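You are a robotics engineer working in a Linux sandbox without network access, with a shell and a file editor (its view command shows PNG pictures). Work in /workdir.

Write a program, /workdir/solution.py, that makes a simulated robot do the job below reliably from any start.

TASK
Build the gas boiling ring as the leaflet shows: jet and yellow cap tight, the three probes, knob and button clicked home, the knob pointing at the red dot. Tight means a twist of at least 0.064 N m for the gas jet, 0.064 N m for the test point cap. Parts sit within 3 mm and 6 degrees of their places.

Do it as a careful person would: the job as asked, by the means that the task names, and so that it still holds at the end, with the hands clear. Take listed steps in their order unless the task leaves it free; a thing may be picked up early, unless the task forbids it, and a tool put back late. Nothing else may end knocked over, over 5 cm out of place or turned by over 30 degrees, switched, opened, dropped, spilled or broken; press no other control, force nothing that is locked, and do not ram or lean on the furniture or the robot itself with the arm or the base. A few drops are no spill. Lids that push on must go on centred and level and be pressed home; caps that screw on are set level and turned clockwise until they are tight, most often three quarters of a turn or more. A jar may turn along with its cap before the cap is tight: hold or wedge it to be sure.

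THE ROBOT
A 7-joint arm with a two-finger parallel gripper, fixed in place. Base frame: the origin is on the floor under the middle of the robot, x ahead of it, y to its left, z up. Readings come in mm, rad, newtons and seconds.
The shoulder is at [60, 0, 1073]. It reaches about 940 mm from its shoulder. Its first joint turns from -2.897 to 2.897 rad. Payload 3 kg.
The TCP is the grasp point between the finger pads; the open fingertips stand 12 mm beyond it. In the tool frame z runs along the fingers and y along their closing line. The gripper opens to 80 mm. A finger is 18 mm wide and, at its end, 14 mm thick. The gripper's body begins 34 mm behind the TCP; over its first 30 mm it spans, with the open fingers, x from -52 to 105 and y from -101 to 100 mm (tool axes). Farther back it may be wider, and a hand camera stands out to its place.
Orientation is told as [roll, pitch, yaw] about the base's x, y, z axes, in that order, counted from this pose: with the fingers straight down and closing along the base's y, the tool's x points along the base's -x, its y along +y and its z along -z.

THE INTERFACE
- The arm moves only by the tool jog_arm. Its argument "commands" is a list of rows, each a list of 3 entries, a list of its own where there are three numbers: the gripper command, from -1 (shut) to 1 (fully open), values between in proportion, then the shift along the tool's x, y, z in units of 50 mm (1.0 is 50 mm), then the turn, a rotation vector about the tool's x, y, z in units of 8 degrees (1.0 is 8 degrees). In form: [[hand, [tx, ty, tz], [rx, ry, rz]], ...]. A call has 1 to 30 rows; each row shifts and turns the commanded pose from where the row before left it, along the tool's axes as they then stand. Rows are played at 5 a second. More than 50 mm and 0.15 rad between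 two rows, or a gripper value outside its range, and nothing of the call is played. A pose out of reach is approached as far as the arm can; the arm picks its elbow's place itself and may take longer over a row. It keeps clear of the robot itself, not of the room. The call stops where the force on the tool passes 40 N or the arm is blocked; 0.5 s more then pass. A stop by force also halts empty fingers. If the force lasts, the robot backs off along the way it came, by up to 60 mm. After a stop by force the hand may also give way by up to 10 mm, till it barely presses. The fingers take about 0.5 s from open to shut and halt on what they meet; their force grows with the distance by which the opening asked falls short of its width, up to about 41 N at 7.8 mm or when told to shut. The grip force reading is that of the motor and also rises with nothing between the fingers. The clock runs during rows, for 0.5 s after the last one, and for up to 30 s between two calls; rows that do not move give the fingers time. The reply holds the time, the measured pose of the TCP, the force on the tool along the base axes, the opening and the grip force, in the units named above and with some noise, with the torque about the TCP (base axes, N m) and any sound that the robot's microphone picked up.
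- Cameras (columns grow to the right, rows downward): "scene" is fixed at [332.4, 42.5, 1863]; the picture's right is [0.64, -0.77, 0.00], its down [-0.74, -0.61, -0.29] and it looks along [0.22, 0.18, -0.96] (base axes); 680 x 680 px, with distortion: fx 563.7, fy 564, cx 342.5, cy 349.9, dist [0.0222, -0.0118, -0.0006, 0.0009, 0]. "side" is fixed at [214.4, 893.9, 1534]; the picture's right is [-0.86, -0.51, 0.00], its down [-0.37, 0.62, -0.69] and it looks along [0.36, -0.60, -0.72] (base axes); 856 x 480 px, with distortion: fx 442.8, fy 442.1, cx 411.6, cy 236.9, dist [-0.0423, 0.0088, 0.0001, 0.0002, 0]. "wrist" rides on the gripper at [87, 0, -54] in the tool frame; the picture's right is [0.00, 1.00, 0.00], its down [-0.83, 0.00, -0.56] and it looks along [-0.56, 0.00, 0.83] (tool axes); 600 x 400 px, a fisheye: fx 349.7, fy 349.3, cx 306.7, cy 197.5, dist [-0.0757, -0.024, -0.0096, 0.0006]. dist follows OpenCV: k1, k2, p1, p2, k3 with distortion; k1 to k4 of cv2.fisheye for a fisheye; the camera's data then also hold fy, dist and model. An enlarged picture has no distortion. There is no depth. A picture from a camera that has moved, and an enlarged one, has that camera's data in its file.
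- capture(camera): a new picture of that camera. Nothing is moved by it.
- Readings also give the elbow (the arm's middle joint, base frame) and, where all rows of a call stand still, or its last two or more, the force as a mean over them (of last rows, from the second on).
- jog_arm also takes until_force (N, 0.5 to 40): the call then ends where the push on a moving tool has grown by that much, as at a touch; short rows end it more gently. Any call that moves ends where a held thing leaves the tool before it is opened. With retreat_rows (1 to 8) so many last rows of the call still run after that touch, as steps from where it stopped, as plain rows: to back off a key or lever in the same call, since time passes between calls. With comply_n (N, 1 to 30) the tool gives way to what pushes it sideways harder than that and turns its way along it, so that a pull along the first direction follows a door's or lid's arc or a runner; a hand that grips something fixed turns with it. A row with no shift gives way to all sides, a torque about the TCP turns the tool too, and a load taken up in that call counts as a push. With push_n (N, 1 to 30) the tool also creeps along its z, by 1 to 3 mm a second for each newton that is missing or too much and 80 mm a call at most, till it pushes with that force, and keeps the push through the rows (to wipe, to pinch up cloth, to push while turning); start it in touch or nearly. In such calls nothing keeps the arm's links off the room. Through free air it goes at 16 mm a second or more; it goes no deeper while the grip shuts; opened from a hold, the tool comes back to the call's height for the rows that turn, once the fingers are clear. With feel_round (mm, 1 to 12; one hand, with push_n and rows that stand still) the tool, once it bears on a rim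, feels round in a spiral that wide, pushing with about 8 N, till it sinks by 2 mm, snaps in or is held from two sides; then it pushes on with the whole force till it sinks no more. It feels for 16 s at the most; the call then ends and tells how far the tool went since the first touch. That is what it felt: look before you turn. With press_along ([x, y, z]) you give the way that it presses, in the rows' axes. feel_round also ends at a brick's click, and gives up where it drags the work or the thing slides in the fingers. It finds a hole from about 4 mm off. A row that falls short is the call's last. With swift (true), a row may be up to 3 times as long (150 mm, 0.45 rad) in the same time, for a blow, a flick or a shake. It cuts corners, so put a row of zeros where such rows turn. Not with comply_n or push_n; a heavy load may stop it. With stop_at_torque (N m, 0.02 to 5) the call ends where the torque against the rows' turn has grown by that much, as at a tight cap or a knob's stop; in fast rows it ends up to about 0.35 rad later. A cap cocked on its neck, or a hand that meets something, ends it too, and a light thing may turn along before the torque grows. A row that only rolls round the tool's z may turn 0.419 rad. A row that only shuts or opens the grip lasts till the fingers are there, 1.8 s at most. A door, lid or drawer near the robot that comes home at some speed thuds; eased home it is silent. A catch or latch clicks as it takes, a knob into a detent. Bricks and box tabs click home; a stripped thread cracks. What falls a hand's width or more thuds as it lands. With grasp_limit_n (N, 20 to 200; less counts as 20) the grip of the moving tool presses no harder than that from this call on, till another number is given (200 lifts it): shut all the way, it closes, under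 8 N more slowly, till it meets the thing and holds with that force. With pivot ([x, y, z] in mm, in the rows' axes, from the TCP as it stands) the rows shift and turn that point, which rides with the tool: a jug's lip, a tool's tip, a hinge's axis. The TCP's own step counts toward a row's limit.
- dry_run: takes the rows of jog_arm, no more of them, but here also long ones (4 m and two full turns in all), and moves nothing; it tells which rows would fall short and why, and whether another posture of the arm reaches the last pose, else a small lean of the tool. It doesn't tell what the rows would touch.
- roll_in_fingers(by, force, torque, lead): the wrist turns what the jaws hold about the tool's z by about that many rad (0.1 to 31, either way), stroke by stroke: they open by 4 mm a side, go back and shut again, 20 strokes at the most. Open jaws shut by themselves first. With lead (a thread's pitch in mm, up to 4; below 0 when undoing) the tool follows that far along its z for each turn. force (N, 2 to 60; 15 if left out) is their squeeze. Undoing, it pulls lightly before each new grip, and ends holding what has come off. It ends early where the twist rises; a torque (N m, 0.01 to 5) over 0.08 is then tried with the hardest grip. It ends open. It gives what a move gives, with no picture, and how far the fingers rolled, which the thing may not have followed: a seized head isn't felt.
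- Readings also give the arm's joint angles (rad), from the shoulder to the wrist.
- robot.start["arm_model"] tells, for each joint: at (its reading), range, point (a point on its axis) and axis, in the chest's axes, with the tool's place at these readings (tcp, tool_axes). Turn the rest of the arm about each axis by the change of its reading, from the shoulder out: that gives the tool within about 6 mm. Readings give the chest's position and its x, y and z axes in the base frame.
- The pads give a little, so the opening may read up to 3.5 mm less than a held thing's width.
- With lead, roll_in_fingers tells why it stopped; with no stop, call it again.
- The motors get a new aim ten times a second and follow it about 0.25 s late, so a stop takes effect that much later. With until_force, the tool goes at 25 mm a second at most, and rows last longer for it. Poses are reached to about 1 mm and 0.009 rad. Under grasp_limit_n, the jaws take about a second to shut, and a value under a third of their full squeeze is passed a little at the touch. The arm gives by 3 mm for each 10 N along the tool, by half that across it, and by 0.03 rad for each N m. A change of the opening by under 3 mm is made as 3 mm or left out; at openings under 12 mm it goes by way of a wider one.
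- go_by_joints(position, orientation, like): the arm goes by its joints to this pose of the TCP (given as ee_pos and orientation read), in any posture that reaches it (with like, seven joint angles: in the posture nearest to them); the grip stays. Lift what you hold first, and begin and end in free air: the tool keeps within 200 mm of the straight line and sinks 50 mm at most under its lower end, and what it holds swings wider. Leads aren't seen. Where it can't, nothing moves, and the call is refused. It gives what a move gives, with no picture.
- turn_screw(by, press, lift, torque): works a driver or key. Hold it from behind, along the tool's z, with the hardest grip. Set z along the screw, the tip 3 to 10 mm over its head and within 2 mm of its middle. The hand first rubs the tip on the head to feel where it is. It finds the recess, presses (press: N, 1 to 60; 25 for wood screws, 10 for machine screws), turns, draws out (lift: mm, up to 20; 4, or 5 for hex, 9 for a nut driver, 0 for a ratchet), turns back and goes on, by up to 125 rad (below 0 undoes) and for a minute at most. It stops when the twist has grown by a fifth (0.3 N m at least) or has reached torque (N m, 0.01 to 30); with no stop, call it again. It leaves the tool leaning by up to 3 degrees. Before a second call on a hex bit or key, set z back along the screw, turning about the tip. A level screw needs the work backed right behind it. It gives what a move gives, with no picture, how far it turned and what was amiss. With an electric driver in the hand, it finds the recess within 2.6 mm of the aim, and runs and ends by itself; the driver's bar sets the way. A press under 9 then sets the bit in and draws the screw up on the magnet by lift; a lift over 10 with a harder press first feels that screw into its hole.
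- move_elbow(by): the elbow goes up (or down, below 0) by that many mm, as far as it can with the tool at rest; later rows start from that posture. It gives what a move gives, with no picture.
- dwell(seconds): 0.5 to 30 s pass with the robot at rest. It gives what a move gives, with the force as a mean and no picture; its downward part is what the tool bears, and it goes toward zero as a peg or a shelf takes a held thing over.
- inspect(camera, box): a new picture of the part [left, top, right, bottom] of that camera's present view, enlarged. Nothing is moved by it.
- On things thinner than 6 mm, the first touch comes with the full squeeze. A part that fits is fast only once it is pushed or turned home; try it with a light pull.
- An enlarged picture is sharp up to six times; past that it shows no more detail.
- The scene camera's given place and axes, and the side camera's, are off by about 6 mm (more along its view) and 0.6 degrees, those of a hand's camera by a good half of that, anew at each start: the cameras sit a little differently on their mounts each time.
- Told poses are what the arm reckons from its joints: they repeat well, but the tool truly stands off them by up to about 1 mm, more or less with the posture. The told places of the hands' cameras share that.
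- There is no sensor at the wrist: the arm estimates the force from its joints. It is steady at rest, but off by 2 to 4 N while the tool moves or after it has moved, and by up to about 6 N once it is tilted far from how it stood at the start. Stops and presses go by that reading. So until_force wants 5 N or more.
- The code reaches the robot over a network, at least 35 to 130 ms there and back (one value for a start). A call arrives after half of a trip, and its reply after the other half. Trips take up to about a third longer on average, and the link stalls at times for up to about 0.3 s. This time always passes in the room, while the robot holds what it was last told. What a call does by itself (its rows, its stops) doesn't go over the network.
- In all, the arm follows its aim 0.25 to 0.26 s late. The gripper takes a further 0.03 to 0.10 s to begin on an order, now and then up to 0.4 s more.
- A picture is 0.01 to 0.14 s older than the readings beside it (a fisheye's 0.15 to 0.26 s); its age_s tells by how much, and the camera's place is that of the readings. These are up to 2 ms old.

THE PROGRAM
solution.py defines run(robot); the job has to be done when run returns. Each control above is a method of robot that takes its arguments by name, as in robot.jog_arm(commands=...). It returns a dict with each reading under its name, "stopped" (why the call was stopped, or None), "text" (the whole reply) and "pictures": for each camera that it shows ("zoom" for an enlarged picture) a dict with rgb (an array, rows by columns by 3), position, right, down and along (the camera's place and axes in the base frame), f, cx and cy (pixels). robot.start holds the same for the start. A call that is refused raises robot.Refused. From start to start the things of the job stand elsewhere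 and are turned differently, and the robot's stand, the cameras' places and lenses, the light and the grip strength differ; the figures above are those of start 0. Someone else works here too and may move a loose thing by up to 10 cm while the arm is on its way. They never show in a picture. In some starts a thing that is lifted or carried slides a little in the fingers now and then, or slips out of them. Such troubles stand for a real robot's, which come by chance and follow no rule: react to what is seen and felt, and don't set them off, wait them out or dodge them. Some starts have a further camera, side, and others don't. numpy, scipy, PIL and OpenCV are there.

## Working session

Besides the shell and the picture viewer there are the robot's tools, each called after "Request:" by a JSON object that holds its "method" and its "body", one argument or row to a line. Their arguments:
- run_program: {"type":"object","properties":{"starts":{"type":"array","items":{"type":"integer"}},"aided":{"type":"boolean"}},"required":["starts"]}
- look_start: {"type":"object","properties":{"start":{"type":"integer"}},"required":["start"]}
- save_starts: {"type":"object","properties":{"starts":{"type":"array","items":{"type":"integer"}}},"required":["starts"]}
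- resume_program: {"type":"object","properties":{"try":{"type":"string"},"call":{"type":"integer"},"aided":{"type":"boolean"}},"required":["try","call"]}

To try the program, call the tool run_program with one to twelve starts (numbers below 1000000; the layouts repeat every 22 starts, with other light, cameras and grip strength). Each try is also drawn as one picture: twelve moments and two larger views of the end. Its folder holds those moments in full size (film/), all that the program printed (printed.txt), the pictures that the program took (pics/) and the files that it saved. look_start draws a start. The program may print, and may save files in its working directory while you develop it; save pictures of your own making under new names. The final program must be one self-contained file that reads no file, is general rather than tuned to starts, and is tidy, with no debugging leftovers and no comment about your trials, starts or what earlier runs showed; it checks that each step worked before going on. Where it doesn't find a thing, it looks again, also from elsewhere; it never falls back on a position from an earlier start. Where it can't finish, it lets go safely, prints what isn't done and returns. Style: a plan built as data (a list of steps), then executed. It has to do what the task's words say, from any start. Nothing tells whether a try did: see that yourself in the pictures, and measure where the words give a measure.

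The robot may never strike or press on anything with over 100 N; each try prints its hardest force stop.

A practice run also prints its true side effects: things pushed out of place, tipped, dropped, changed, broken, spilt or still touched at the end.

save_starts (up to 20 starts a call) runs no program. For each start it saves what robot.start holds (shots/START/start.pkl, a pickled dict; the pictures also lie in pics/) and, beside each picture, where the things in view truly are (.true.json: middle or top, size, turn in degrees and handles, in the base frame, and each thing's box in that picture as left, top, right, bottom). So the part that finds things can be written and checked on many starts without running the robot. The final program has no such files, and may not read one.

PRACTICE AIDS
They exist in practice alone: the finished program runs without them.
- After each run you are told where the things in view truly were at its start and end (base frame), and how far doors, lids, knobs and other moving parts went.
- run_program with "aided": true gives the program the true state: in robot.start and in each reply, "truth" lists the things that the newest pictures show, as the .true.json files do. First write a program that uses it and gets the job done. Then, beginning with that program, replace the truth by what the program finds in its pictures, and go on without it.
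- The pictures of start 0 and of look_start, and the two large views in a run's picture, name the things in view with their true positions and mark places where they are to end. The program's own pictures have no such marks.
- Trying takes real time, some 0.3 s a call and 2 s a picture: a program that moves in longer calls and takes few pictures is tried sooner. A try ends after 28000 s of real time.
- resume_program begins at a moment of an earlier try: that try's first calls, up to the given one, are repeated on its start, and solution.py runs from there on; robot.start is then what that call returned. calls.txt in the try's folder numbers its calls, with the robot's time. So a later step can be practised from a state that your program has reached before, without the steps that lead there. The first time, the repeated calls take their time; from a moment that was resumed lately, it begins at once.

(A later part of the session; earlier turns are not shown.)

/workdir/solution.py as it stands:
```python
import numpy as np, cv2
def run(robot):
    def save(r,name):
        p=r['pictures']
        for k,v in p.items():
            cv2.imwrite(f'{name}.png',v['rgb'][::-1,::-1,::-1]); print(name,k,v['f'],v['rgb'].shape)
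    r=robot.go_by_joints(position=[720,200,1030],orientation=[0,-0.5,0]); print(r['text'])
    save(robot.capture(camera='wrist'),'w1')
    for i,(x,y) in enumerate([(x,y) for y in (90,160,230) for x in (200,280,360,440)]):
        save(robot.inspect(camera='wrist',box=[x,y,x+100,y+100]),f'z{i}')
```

View /workdir/runs/003_start0/base_zoom.png

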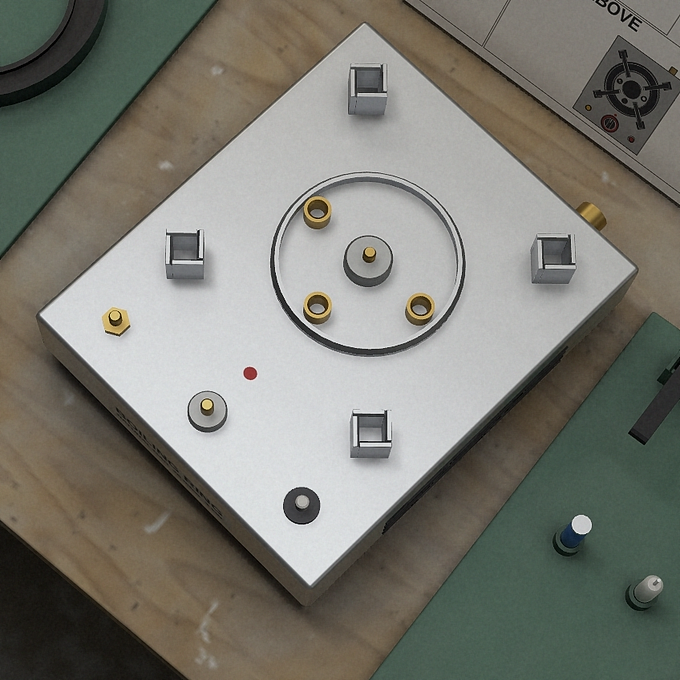

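```bash
cd /workdir/runs/004_start0; python3 -c "
import cv2,numpy as np
z=[cv2.imread(f'z{i}.png') for i in range(12)]
rows=[np.hstack([z[r*4+c] for c in (3,2,1,0)]) for r in (2,1,0)]
cv2.imwrite('/workdir/v/leaf.png',cv2.resize(np.vstack(rows),None,fx=0.8,fy=0.8,interpolation=cv2.INTER_AREA))
"
```

```text
(no output)
```

View /workdir/v/leaf.png

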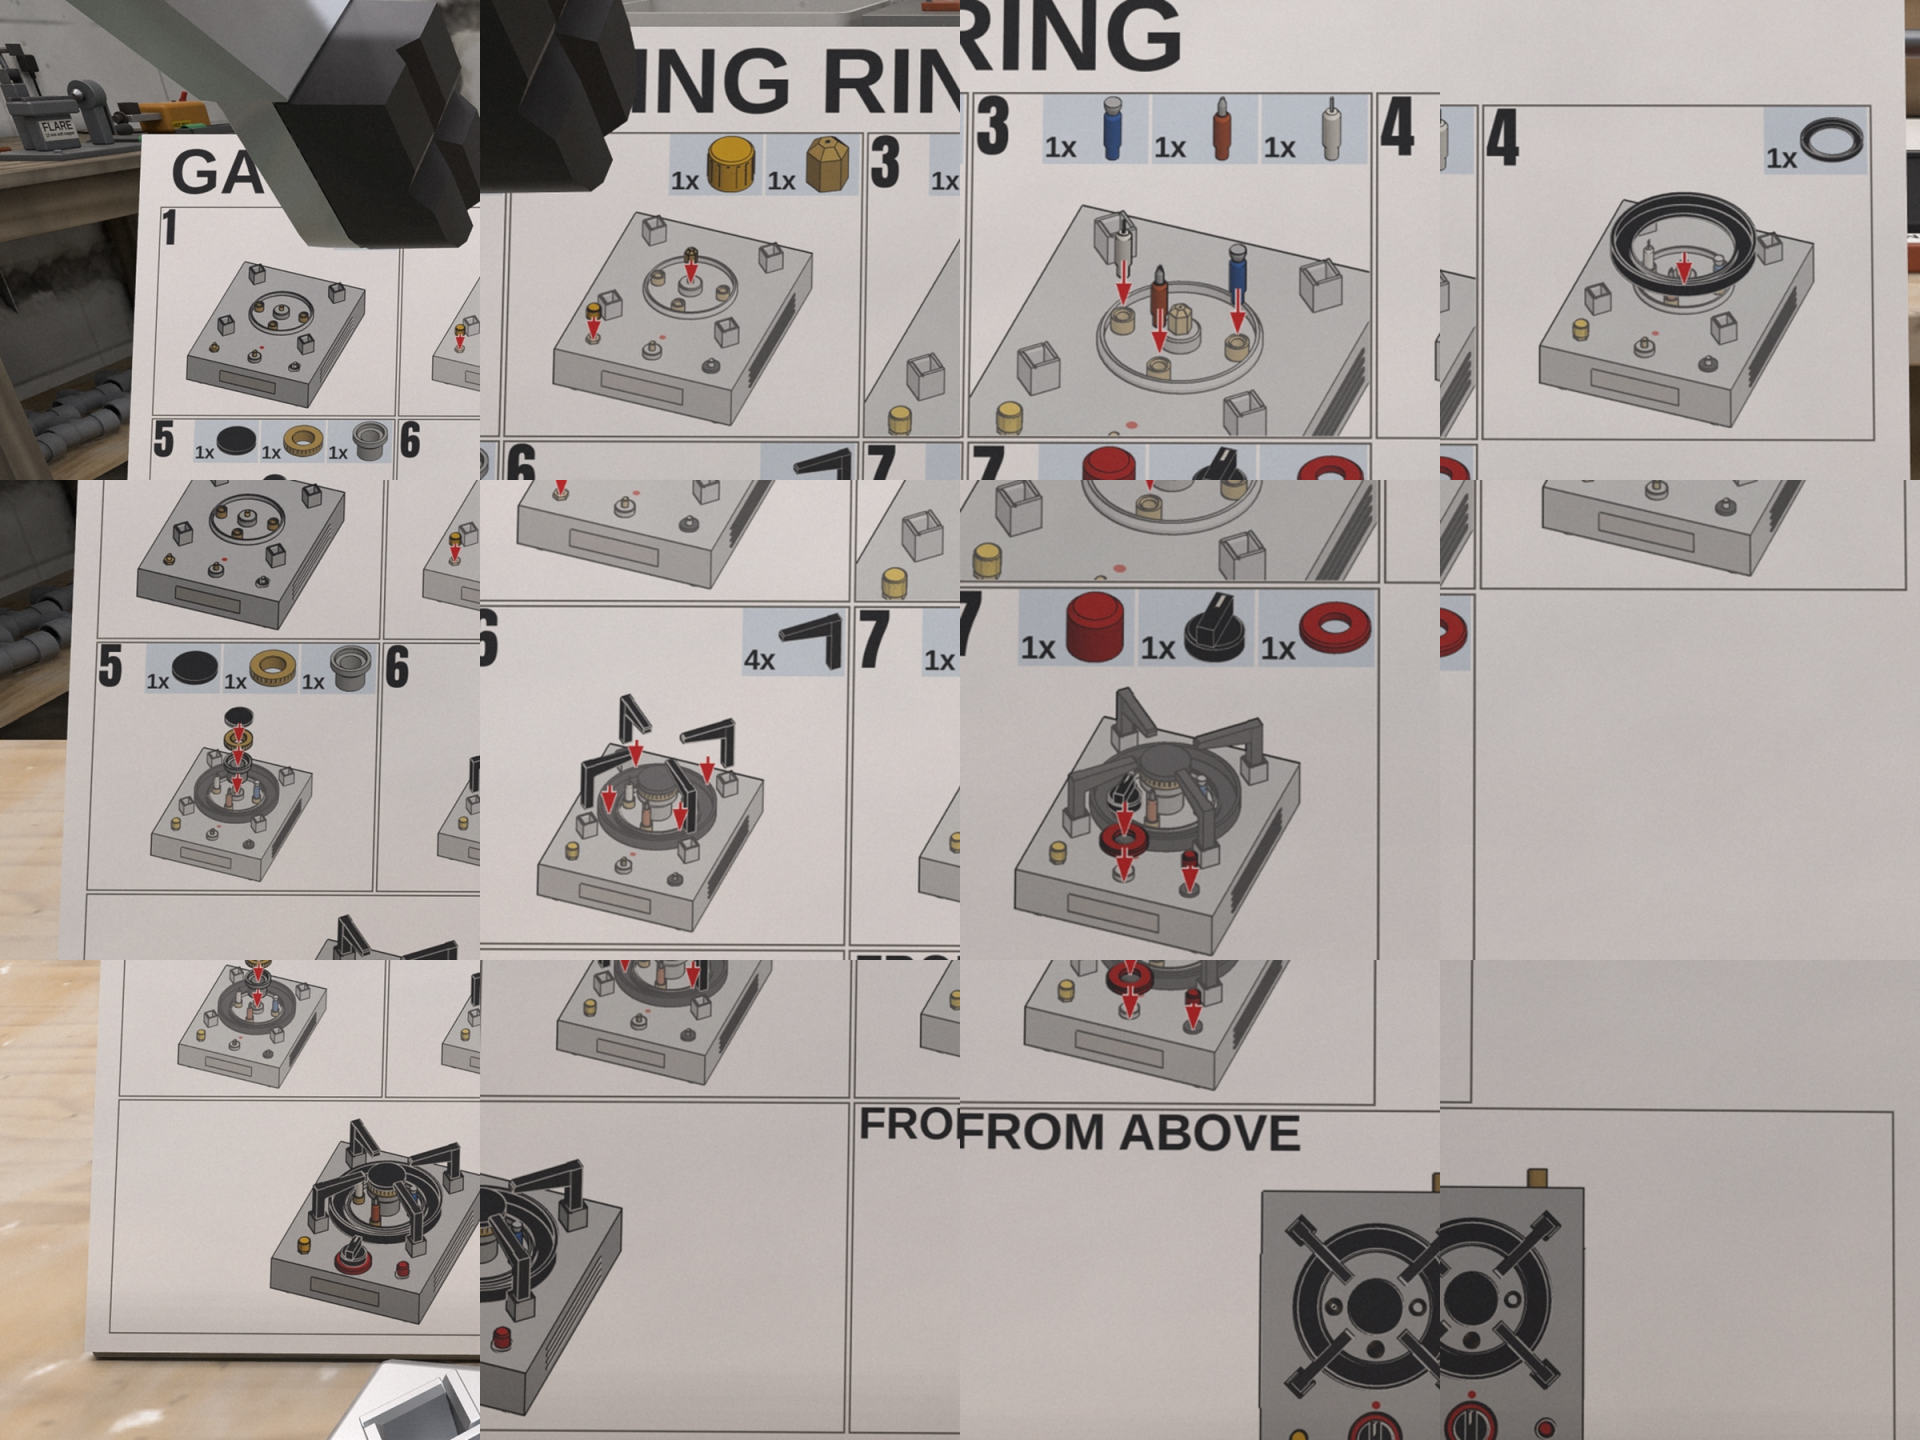

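```bash
cd /workdir; mkdir -p dev
cat > dev/x0.py <<'E'
import numpy as np, cv2, pickle
from scipy.spatial.transform import Rotation as Rot
R0=np.diag([-1.,1,-1])
def Rof(o): return Rot.from_euler('xyz',o).as_matrix()@R0
def oof(R): return Rot.from_matrix(R@R0).as_euler('xyz')
def Rz(a): return Rot.from_rotvec([0,0,a]).as_matrix()
def tool(yaw,pitch=0,roll=0): return Rof([roll,pitch,yaw])
class A:
    def __init__(s,robot):
        s.r=robot; s.last=robot.start; s.g=1; s.n=0
        w=robot.start['pictures']['wrist']; s.w=w
        s.tc=s.R.T@(w['position']-s.p); s.Rc=s.R.T@np.array([w['right'],w['down'],w['along']]).T
        s.log=[]
    @property
    def p(s): return np.array(s.last['ee_pos'])
    @property
    def R(s): return Rof(s.last['orientation'])
    def call(s,name,**k):
        r=getattr(s.r,name)(**k); s.n+=1
        if 'ee_pos' in r: s.last=r
        return r
    def rows(s,p,R,step=40,ang=0.13,p0=None,Ra=None):
        p0=s.p if p0 is None else p0; Ra=s.R if Ra is None else Ra
        rv=Rot.from_matrix(Ra.T@R).as_rotvec(); d=np.array(p,float)-p0
        n=max(1,int(np.ceil(max(np.linalg.norm(d)/step,np.linalg.norm(rv)/ang))))
        out=[]
        for i in range(n):
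            Ri=Ra@Rot.from_rotvec(rv*i/n).as_matrix()
            out.append([s.g,list(Ri.T@d/n/50),list(rv/n/np.radians(8))])
        return out
    def move(s,p,R=None,step=40,**k):
        R=s.R if R is None else R
        rows=s.rows(p,R,step)
        for i in range(0,len(rows),30): r=s.call('jog_arm',commands=rows[i:i+30],**k)
        if r['stopped']: print('STOP',r['stopped'])
        return r
    def grip(s,w,**k):
        s.g=w/40-1; return s.call('jog_arm',commands=[[s.g,[0,0,0],[0,0,0]]]*3,**k)
    def px(s,X):
        c=(s.R@s.Rc).T@(np.array(X,float)-s.p-s.R@s.tc); w=s.w
        uv,_=cv2.fisheye.projectPoints(c.reshape(1,1,3),np.zeros(3),np.zeros(3),np.array([[w['f'],0,w['cx']],[0,w['fy'],w['cy']],[0,0,1]]),w['dist'])
        return uv.ravel(),np.linalg.norm(c)
    def zoom(s,X,rad,name=''):
        uv,d=s.px(X); h=max(rad/d*350,30)
        b=[max(0,uv[0]-h),max(0,uv[1]-h),min(600,uv[0]+h),min(400,uv[1]+h)]
        r=s.call('inspect',camera='wrist',box=[int(round(x)) for x in b])
        s.log.append(dict(name=name,n=s.n,p=s.p,R=s.R,q=s.last['joint angles'],pic=r['pictures']['zoom']))
        return r['pictures']['zoom']
    def look(s,X,yaw,dist,pitch=0):
        R=tool(yaw,pitch); c=np.array(X,float)-R@s.Rc[:,2]*dist
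        return s.move(c-R@s.tc,R)
    def dump(s): pickle.dump(s.log,open('log.pkl','wb'))
    def show(s,t=''):
        r=s.last; print(t,r['clock'],r['ee_pos'],r['orientation'],'F',r['force'],r.get('mean force'),'T',r['torque'],'w',r['grip_width'],r['finger_force'],r['stopped'])
E
cat > dev/e1.py <<'E'
def run(robot):
    a=A(robot)
    T={}
    for t in robot.start['truth']: T.setdefault(t['name'],[]).append(t)
    B=T['gas boiling ring'][0]; c=np.array(B['centre']); c[2]=810
    a.move([a.p[0],a.p[1],1050])
    for yaw in (0.3,1.3,2.2,-0.7,-1.4):
        a.look(c,yaw,300); a.show('look'); a.call('dwell',seconds=0.5); a.show()
        a.zoom(c,190,'base')
        Rb=Rz(np.radians(B['yaw']+90))
        for n,d,r in (('mid',[35,0,0],65),('front',[-120,40,0],70),('front2',[-100,-65,0],70)):
            a.zoom(c+Rb@d,r,n)
    for n in ('gas jet','igniter','thermocouple','pilot burner','gas knob','spark button','knob bezel','pan rest','burner cap','flame ring','burner body','spill ring'):
        t=T[n][0]; c=np.array(t['centre']); az=np.arctan2(c[1],c[0]-60)
        for yaw in (az,az+1.2):
            big=n in('spill ring',)
            a.move([a.p[0],a.p[1],max(a.p[2],930)])
            a.look(c,yaw,280 if big else 250,-0.25); a.show(n); a.call('dwell',seconds=0.5)
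            a.zoom(c,max(t['size'])*0.7+5,n)
    a.dump()
E
cat dev/x0.py dev/e1.py > solution.py
```

```text
(no output)
```

Request:
{"method": "run_program", "body": {
  "starts": [3],
  "aided": true
}}

```text
start 3: the program ran to its end; ended at 144 s after 127 calls; force stops 0; side effects: none; picture: runs/005_start3/film.png
truly, at the start (base frame, mm): gas boiling ring middle [548.0, 182.0, 788.0], turned -93.0 degrees; spill ring middle [613.0, 466.0, 757.0], turned 118.0 degrees; burner body middle [467.0, 709.0, 762.0], turned -117.0 degrees; flame ring middle [394.0, 525.0, 757.0], turned -33.0 degrees; burner cap middle [378.0, 359.0, 752.0], turned 111.0 degrees; pan rest middle [622.0, -6.0, 787.0], turned 1.0 degrees; pan rest middle [623.0, -66.0, 787.0], turned 1.0 degrees; pan rest middle [624.0, -126.0, 787.0], turned 1.0 degrees; pan rest middle [625.0, -186.0, 787.0], turned 1.0 degrees; knob bezel middle [443.0, -13.0, 752.0], turned -89.0 degrees; gas jet middle [525.0, -287.0, 747.0], turned 63.0 degrees; igniter middle [524.0, -67.0, 774.0], turned -89.0 degrees; thermocouple middle [525.0, -122.0, 776.0], turned -89.0 degrees; pilot burner middle [523.0, -12.0, 773.0], turned -89.0 degrees; gas knob middle [379.0, -56.0, 762.0], turned -171.0 degrees; spark button middle [482.0, -117.0, 756.0], turned 136.0 degrees
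truly, at the end (base frame, mm): gas boiling ring middle [548.0, 182.0, 788.0], turned -93.0 degrees; spill ring middle [613.0, 466.0, 757.0], turned 118.0 degrees; burner body middle [467.0, 709.0, 762.0], turned -117.0 degrees; flame ring middle [394.0, 525.0, 757.0], turned -33.0 degrees; burner cap middle [378.0, 359.0, 752.0], turned 111.0 degrees; pan rest middle [622.0, -6.0, 787.0], turned 1.0 degrees; pan rest middle [623.0, -66.0, 787.0], turned 1.0 degrees; pan rest middle [624.0, -126.0, 787.0], turned 1.0 degrees; pan rest middle [625.0, -186.0, 787.0], turned 1.0 degrees; knob bezel middle [443.0, -13.0, 752.0], turned -89.0 degrees; gas jet middle [525.0, -287.0, 747.0], turned 63.0 degrees; igniter middle [524.0, -67.0, 774.0], turned -89.0 degrees; thermocouple middle [525.0, -122.0, 776.0], turned -89.0 degrees; pilot burner middle [523.0, -12.0, 773.0], turned -89.0 degrees; gas knob middle [379.0, -56.0, 762.0], turned -171.0 degrees; spark button middle [482.0, -117.0, 756.0], turned 136.0 degrees
thermocouple 47.9 [438.1, -99.6, 910.2] [0.005, -0.251, -0.26] F [-1.1, -0.1, -0.6] None T [0.22, -0.06, 0.15] w 80.0 0.0 None
thermocouple 53.3 [471.3, -194.1, 910.7] [-0.005, -0.251, 0.943] F [-0.8, -0.7, -0.1] None T [0.27, -0.06, 0.33] w 80.0 0.0 None
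pilot burner 57.6 [432.8, -8.9, 906.7] [-0.002, -0.249, -0.03] F [-0.9, -0.8, -0.5] None T [0.16, -0.06, 0.25] w 80.0 0.0 None
pilot burner 62.2 [488.9, -94.3, 908.5] [-0.002, -0.251, 1.175] F [-0.2, 0.6, -1.8] None T [0.14, 0.22, 0.15] w 80.0 0.0 None
gas knob 68.7 [357.9, -59.5, 908.0] [-0.002, -0.249, 0.284] F [-1.7, 0.1, -0.4] None T [0.11, -0.05, 0.21] w 80.0 0.0 None
gas knob 72.6 [332.7, -133.0, 895.6] [0.004, -0.251, 1.026] F [-1.6, -1.6, -0.6] None T [0.21, -0.16, 0.14] w 80.0 0.0 None
spark button 77.3 [396.1, -93.1, 890.5] [0.0, -0.251, -0.269] F [0.0, 0.8, -0.4] None T [0.04, 0.07, 0.23] w 80.0 0.0 None
spark button 81.9 [428.5, -189.7, 890.6] [0.004, -0.246, 0.93] F [-0.5, -0.6, -0.8] None T [0.27, -0.06, 0.09] w 80.0 0.1 None
knob bezel 86.2 [364.1, -30.4, 892.0] [0.003, -0.255, 0.077] F [-0.8, 0.0, -0.1] None T [-0.09, -0.09, 0.08] w 80.0 0.0 None
knob bezel 90.8 [408.4, -95.1, 886.0] [0.005, -0.25, 1.163] F [0.0, -1.3, -1.0] None T [0.13, 0.19, 0.29] w 80.0 0.2 None
pan rest 95.8 [532.4, -4.4, 921.8] [0.0, -0.248, -0.014] F [-0.4, -0.8, -0.6] None T [0.18, -0.14, 0.36] w 80.0 0.1 None
pan rest 100.4 [588.2, -88.9, 921.5] [0.001, -0.248, 1.192] F [-0.1, -0.8, 0.0] None T [0.33, -0.11, 0.08] w 80.0 0.0 None
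burner cap 107.9 [318.4, 291.3, 887.1] [0.003, -0.253, 0.85] F [0.1, -1.4, -0.5] None T [0.25, 0.14, 0.07] w 80.0 0.0 None
burner cap 113.2 [419.0, 278.4, 886.0] [0.005, -0.246, 2.045] F [0.0, -0.9, -0.3] None T [-0.1, 0.03, 0.22] w 80.0 0.1 None
flame ring 117.7 [344.8, 449.9, 892.2] [-0.004, -0.253, 1.005] F [-0.6, -0.8, -1.2] None T [0.29, -0.16, 0.11] w 80.0 0.2 None
flame ring 122.4 [447.0, 453.1, 892.1] [-0.003, -0.248, 2.206] F [-0.5, 0.3, -0.1] None T [0.03, -0.07, 0.16] w 80.0 0.0 None
burner body 127.1 [422.1, 632.0, 896.3] [-0.004, -0.246, 1.052] F [-1.6, -1.1, -0.9] None T [0.05, -0.28, 0.05] w 80.0 0.1 None
burner body 131.9 [523.2, 639.0, 898.2] [0.002, -0.253, 2.248] F [0.5, -0.1, 0.0] None T [-0.04, -0.01, 0.24] w 80.0 0.0 None
spill ring 137.1 [527.1, 393.7, 911.3] [0.003, -0.257, 0.698] F [-0.5, -0.4, 0.0] None T [0.17, -0.11, 0.12] w 80.0 0.1 None
spill ring 142.7 [647.6, 361.2, 911.8] [0.005, -0.248, 1.897] F [-0.6, 0.7, -0.9] None T [0.11, 0.09, 0.21] w 80.0 0.0 None
```

```bash
cd /workdir; cat > dev/mont.py <<'E'
import cv2,numpy as np
def mont(ims,cols,size,path,labels=None):
    out=[]
    for i,im in enumerate(ims):
        s=size/max(im.shape[:2]); t=cv2.resize(im,None,fx=s,fy=s,interpolation=cv2.INTER_AREA if s<1 else cv2.INTER_CUBIC)
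        if t.ndim==2: t=np.dstack([t]*3)
        c=np.zeros((size,size,3),np.uint8); c[:t.shape[0],:t.shape[1]]=t[:size,:size,::-1]
        if labels is not None: cv2.putText(c,str(labels[i]),(4,16),0,0.5,(0,255,255),1,cv2.LINE_AA)
        out.append(c)
    while len(out)%cols: out.append(np.zeros_like(out[0]))
    cv2.imwrite(path,np.vstack([np.hstack(out[i:i+cols]) for i in range(0,len(out),cols)]))
E
python3 -c "
import sys;sys.path.insert(0,'dev')
from mont import *;import pickle
L=pickle.load(open('runs/005_start3/log.pkl','rb'))
mont([l['pic']['rgb'][::-1,::-1] for l in L[20:]],6,300,'v/a.png',[l['name'] for l in L[20:]])
mont([l['pic']['rgb'][::-1,::-1] for l in L[:8]],4,450,'v/b.png',[l['name'] for l in L[:8]])
print({k:v for k,v in L[1]['pic'].items() if k!='rgb'})
"; head -12 runs/005_start3/printed.txt; grep STOP runs/005_start3/printed.txt
```

```text
{'position': array([ 386. ,  131.7, 1057.6]), 'right': array([-0.2934,  0.956 ,  0.0012]), 'down': array([0.7899, 0.2417, 0.5636]), 'along': array([ 0.5385,  0.1664, -0.826 ]), 'f': 1396.0, 'cx': 355.3, 'cy': 167.2, 'age_s': 0.225}
look 3.8 [469.5, 157.4, 1003.9] [0.002, 0.0, 0.298] F [0.2, 0.1, -0.5] None T [0.03, 0.03, 0.32] w 80.0 0.0 None
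 4.9 [469.5, 157.4, 1003.9] [0.002, 0.0, 0.298] F [0.2, 0.1, -0.4] [0.25, 0.12, -0.51] T [0.02, 0.03, 0.32] w 80.0 0.0 None
look 7.6 [526.8, 103.8, 1004.1] [0.002, 0.002, 1.302] F [-0.5, -0.9, -0.8] None T [0.21, 0.0, 0.25] w 80.0 0.0 None
 8.7 [526.7, 103.6, 1004.1] [0.002, 0.002, 1.302] F [-0.2, -0.8, -1.1] [-0.2, -0.77, -1.06] T [0.2, 0.02, 0.23] w 80.0 0.0 None
look 11.3 [595.6, 115.8, 1004.1] [0.002, 0.002, 2.203] F [-1.8, -1.0, -0.2] None T [0.11, -0.24, 0.25] w 80.0 0.1 None
 12.4 [596.0, 116.0, 1004.0] [0.002, 0.002, 2.201] F [-2.2, -1.2, -0.5] [-2.27, -1.19, -0.62] T [0.15, -0.22, 0.24] w 80.0 0.1 None
look 18.1 [485.2, 234.8, 1004.0] [0.002, -0.002, -0.701] F [0.5, 0.8, -1.2] None T [0.01, -0.06, 0.25] w 80.0 0.1 None
 19.2 [485.3, 234.7, 1004.1] [0.002, -0.002, -0.698] F [0.4, 0.6, -0.7] [0.34, 0.54, -0.7] T [0.02, -0.11, 0.22] w 80.0 0.1 None
look 21.5 [534.7, 262.5, 1004.2] [-0.002, 0.002, -1.401] F [-1.5, -1.3, -0.2] None T [0.09, -0.03, 0.21] w 80.0 0.0 None
 22.6 [534.9, 262.2, 1004.5] [-0.001, 0.004, -1.398] F [-1.2, -1.5, 0.6] [-1.14, -1.49, 0.45] T [0.23, -0.14, 0.17] w 80.0 0.1 None
gas jet 28.1 [446.4, -238.4, 881.4] [0.003, -0.251, -0.559] F [-1.6, 0.5, -0.8] None T [0.0, -0.21, 0.3] w 80.0 0.0 None
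gas jet 33.2 [453.6, -340.9, 880.6] [0.003, -0.252, 0.651] F [-0.7, 0.0, -0.2] None T [0.15, -0.05, 0.04] w 80.0 0.2 None
```

View /workdir/v/a.png

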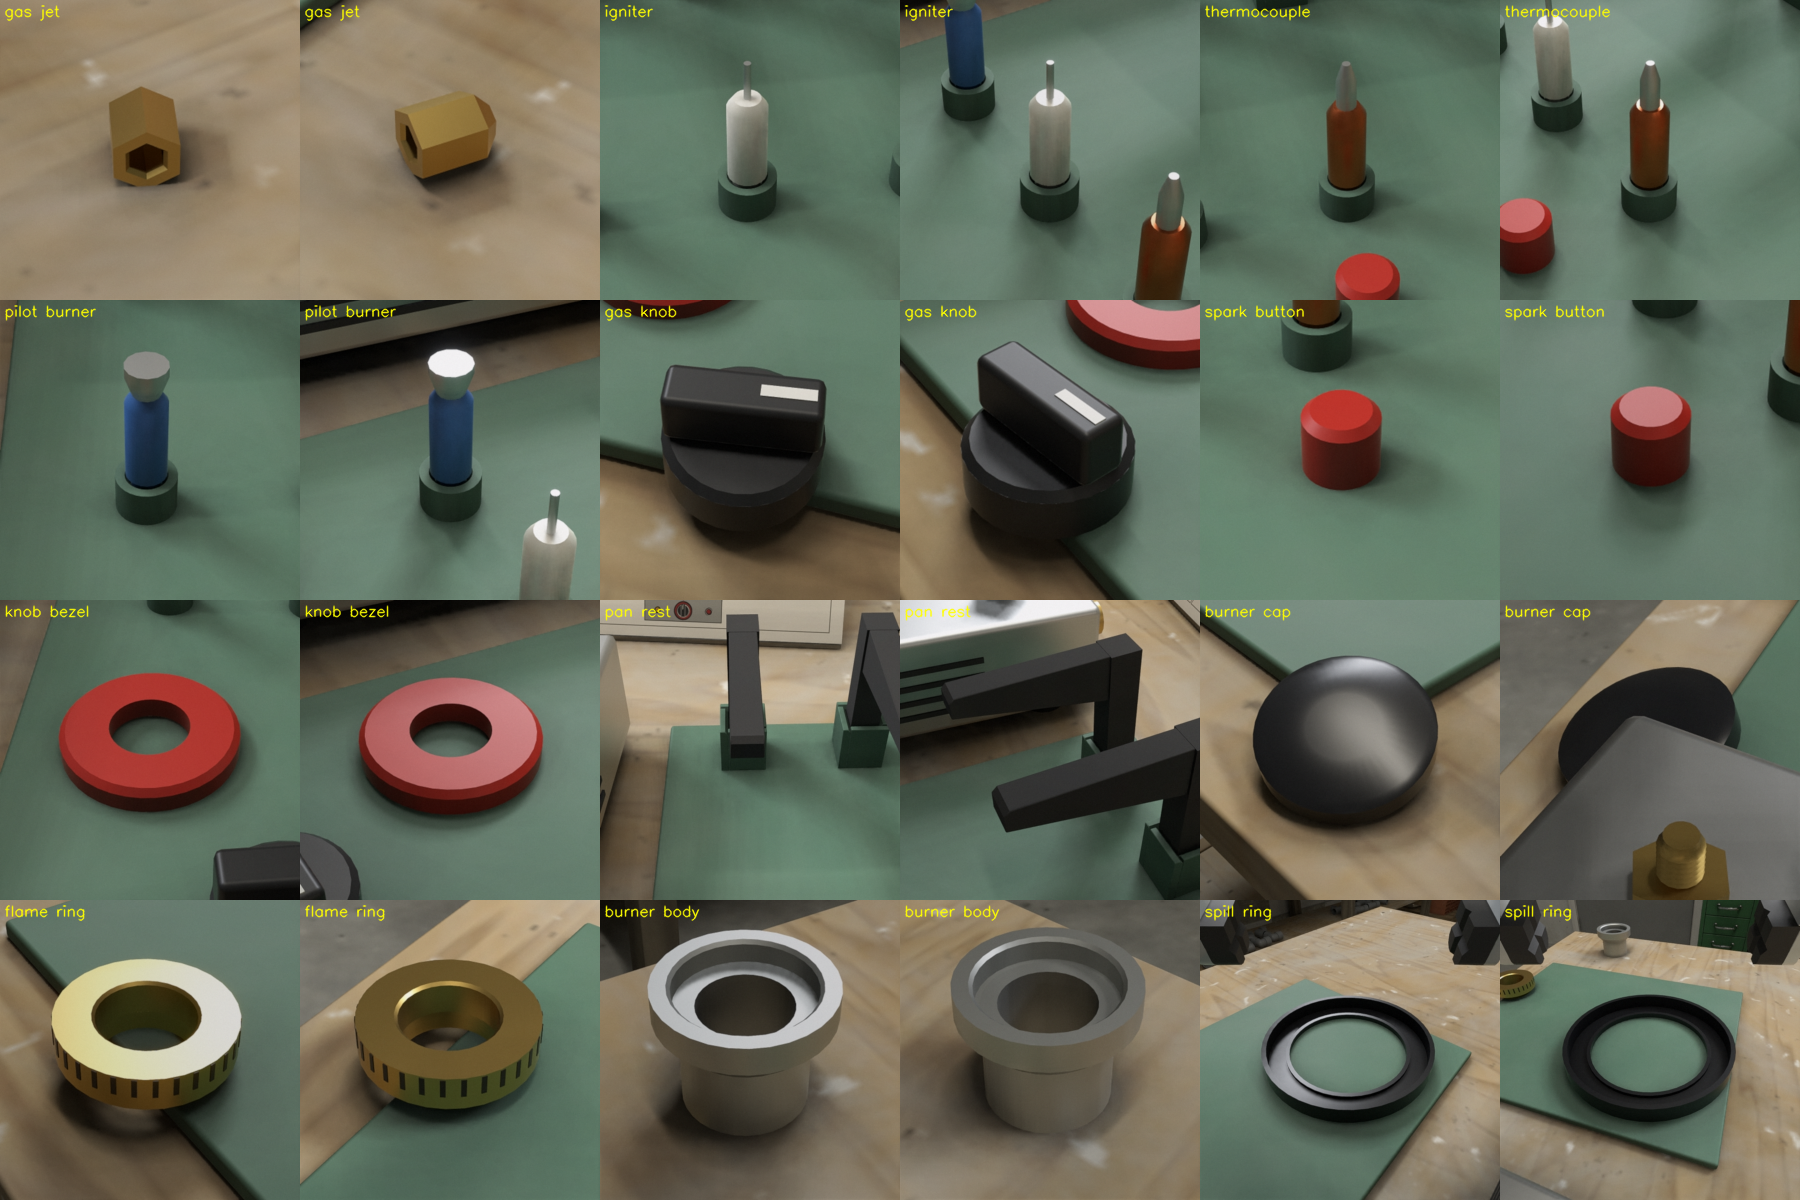

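View /workdir/v/b.png

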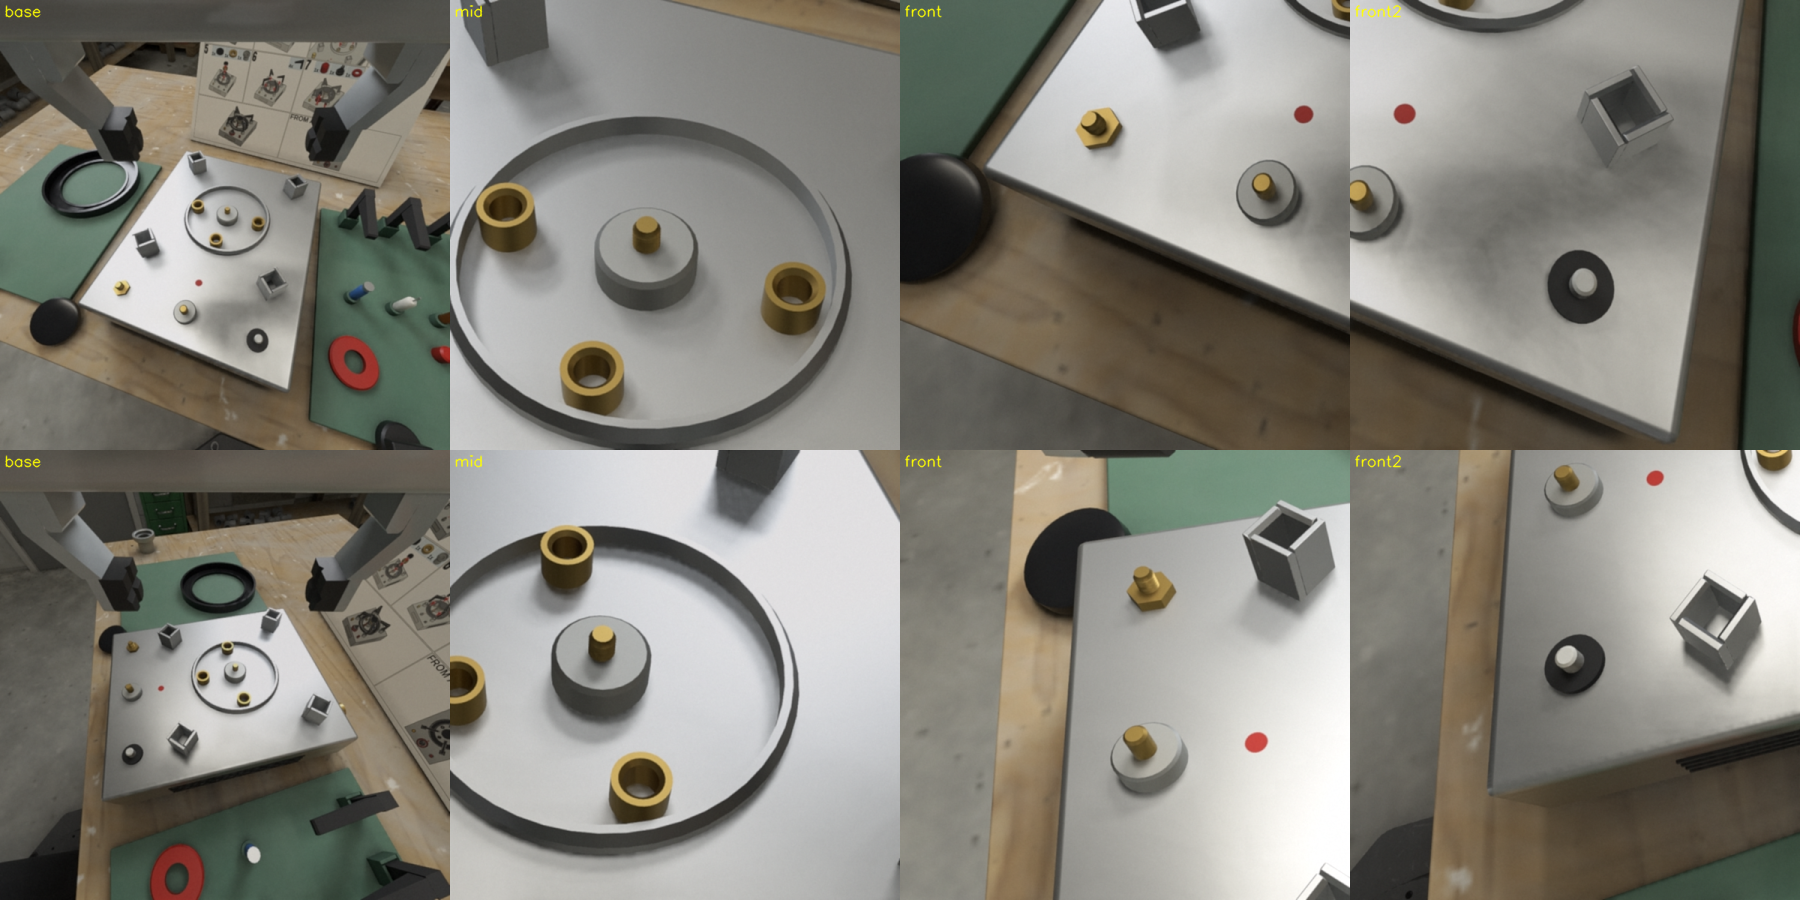

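```bash
cd /workdir; cat > /tmp/m.py <<'E'
import sys;sys.path.insert(0,'dev')
from mont import *;import pickle
L=pickle.load(open('runs/005_start3/log.pkl','rb'))
def proj(p,X):
    c=(X-p['position'])@np.array([p['right'],p['down'],p['along']]).T
    return c[...,:2]/c[...,2:]*p['f']+[p['cx'],p['cy']]
# triangulate red dot
A=np.zeros((3,3));b=np.zeros(3);rays=[]
for l in L[:20]:
    p=l['pic']; im=p['rgb'].astype(float)
    m=((im[...,0]>1.9*im[...,1])&(im[...,0]>90)&(abs(im[...,1]-im[...,2])<25)).astype(np.uint8)
    n,lab,st,ce=cv2.connectedComponentsWithStats(m)
    for i in range(1,n):
        d=np.array([(ce[i][0]-p['cx'])/p['f'],(ce[i][1]-p['cy'])/p['f'],1])@np.array([p['right'],p['down'],p['along']]); d/=np.linalg.norm(d)
        X=p['position']+d*(810-p['position'][2])/d[2]
        if np.hypot(X[0]-480,X[1]-185)<30 and st[i,4]>20:
            print(l['name'],X.round(1),st[i,4],p['f']); M=np.eye(3)-np.outer(d,d); A+=M; b+=M@p['position']
print(np.linalg.solve(A,b))
yaw=np.radians(-93); ex=np.array([np.cos(yaw),np.sin(yaw),0]); ey=np.array([-np.sin(yaw),np.cos(yaw),0])
g=np.mgrid[170:-170:-0.4,-140:140:0.4]
ims=[]
for k in (0,12):
    X=np.array([548,182,np.linalg.solve(A,b)[2]])+g[1][...,None]*ex+g[0][...,None]*ey
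    uv=proj(L[k]['pic'],X).astype(np.float32)
    im=cv2.remap(L[k]['pic']['rgb'],uv[...,0],uv[...,1],cv2.INTER_CUBIC)
    for x in range(-140,141,20): cv2.line(im,(int((x+140)/.4),0),(int((x+140)/.4),850),(0,255,255) if x else (255,0,0),1)
    for y in range(-160,161,20): cv2.line(im,(0,int((170-y)/.4)),(700,int((170-y)/.4)),(0,255,255) if y else (255,0,0),1)
    ims.append(im)
cv2.imwrite('v/a.png',np.hstack(ims)[...,::-1])
E
python3 /tmp/m.py
```

```text
base [466.  187.8 810. ] 33 292.3
front [466. 188. 810.] 397 776.2
front2 [466.  188.1 810. ] 516 878.3
base [462.6 190.7 810. ] 23 292.3
front [462.5 191.  810. ] 559 1083.1
front2 [462.5 190.9 810. ] 312 823.4
base [458.9 189.7 810. ] 22 292.3
front [458.3 189.8 810. ] 653 1364.8
front2 [458.5 189.6 810. ] 415 1095.4
base [465.5 184.  810. ] 39 292.3
front [465.7 183.9 810. ] 479 855.9
front2 [465.6 184.  810. ] 569 927.4
base [463.4 182.4 810. ] 32 293.6
front [463.6 182.2 810. ] 330 835.7
front2 [463.5 182.1 810. ] 679 1167.8
[464.05918232 186.3681332  816.38889306]
```

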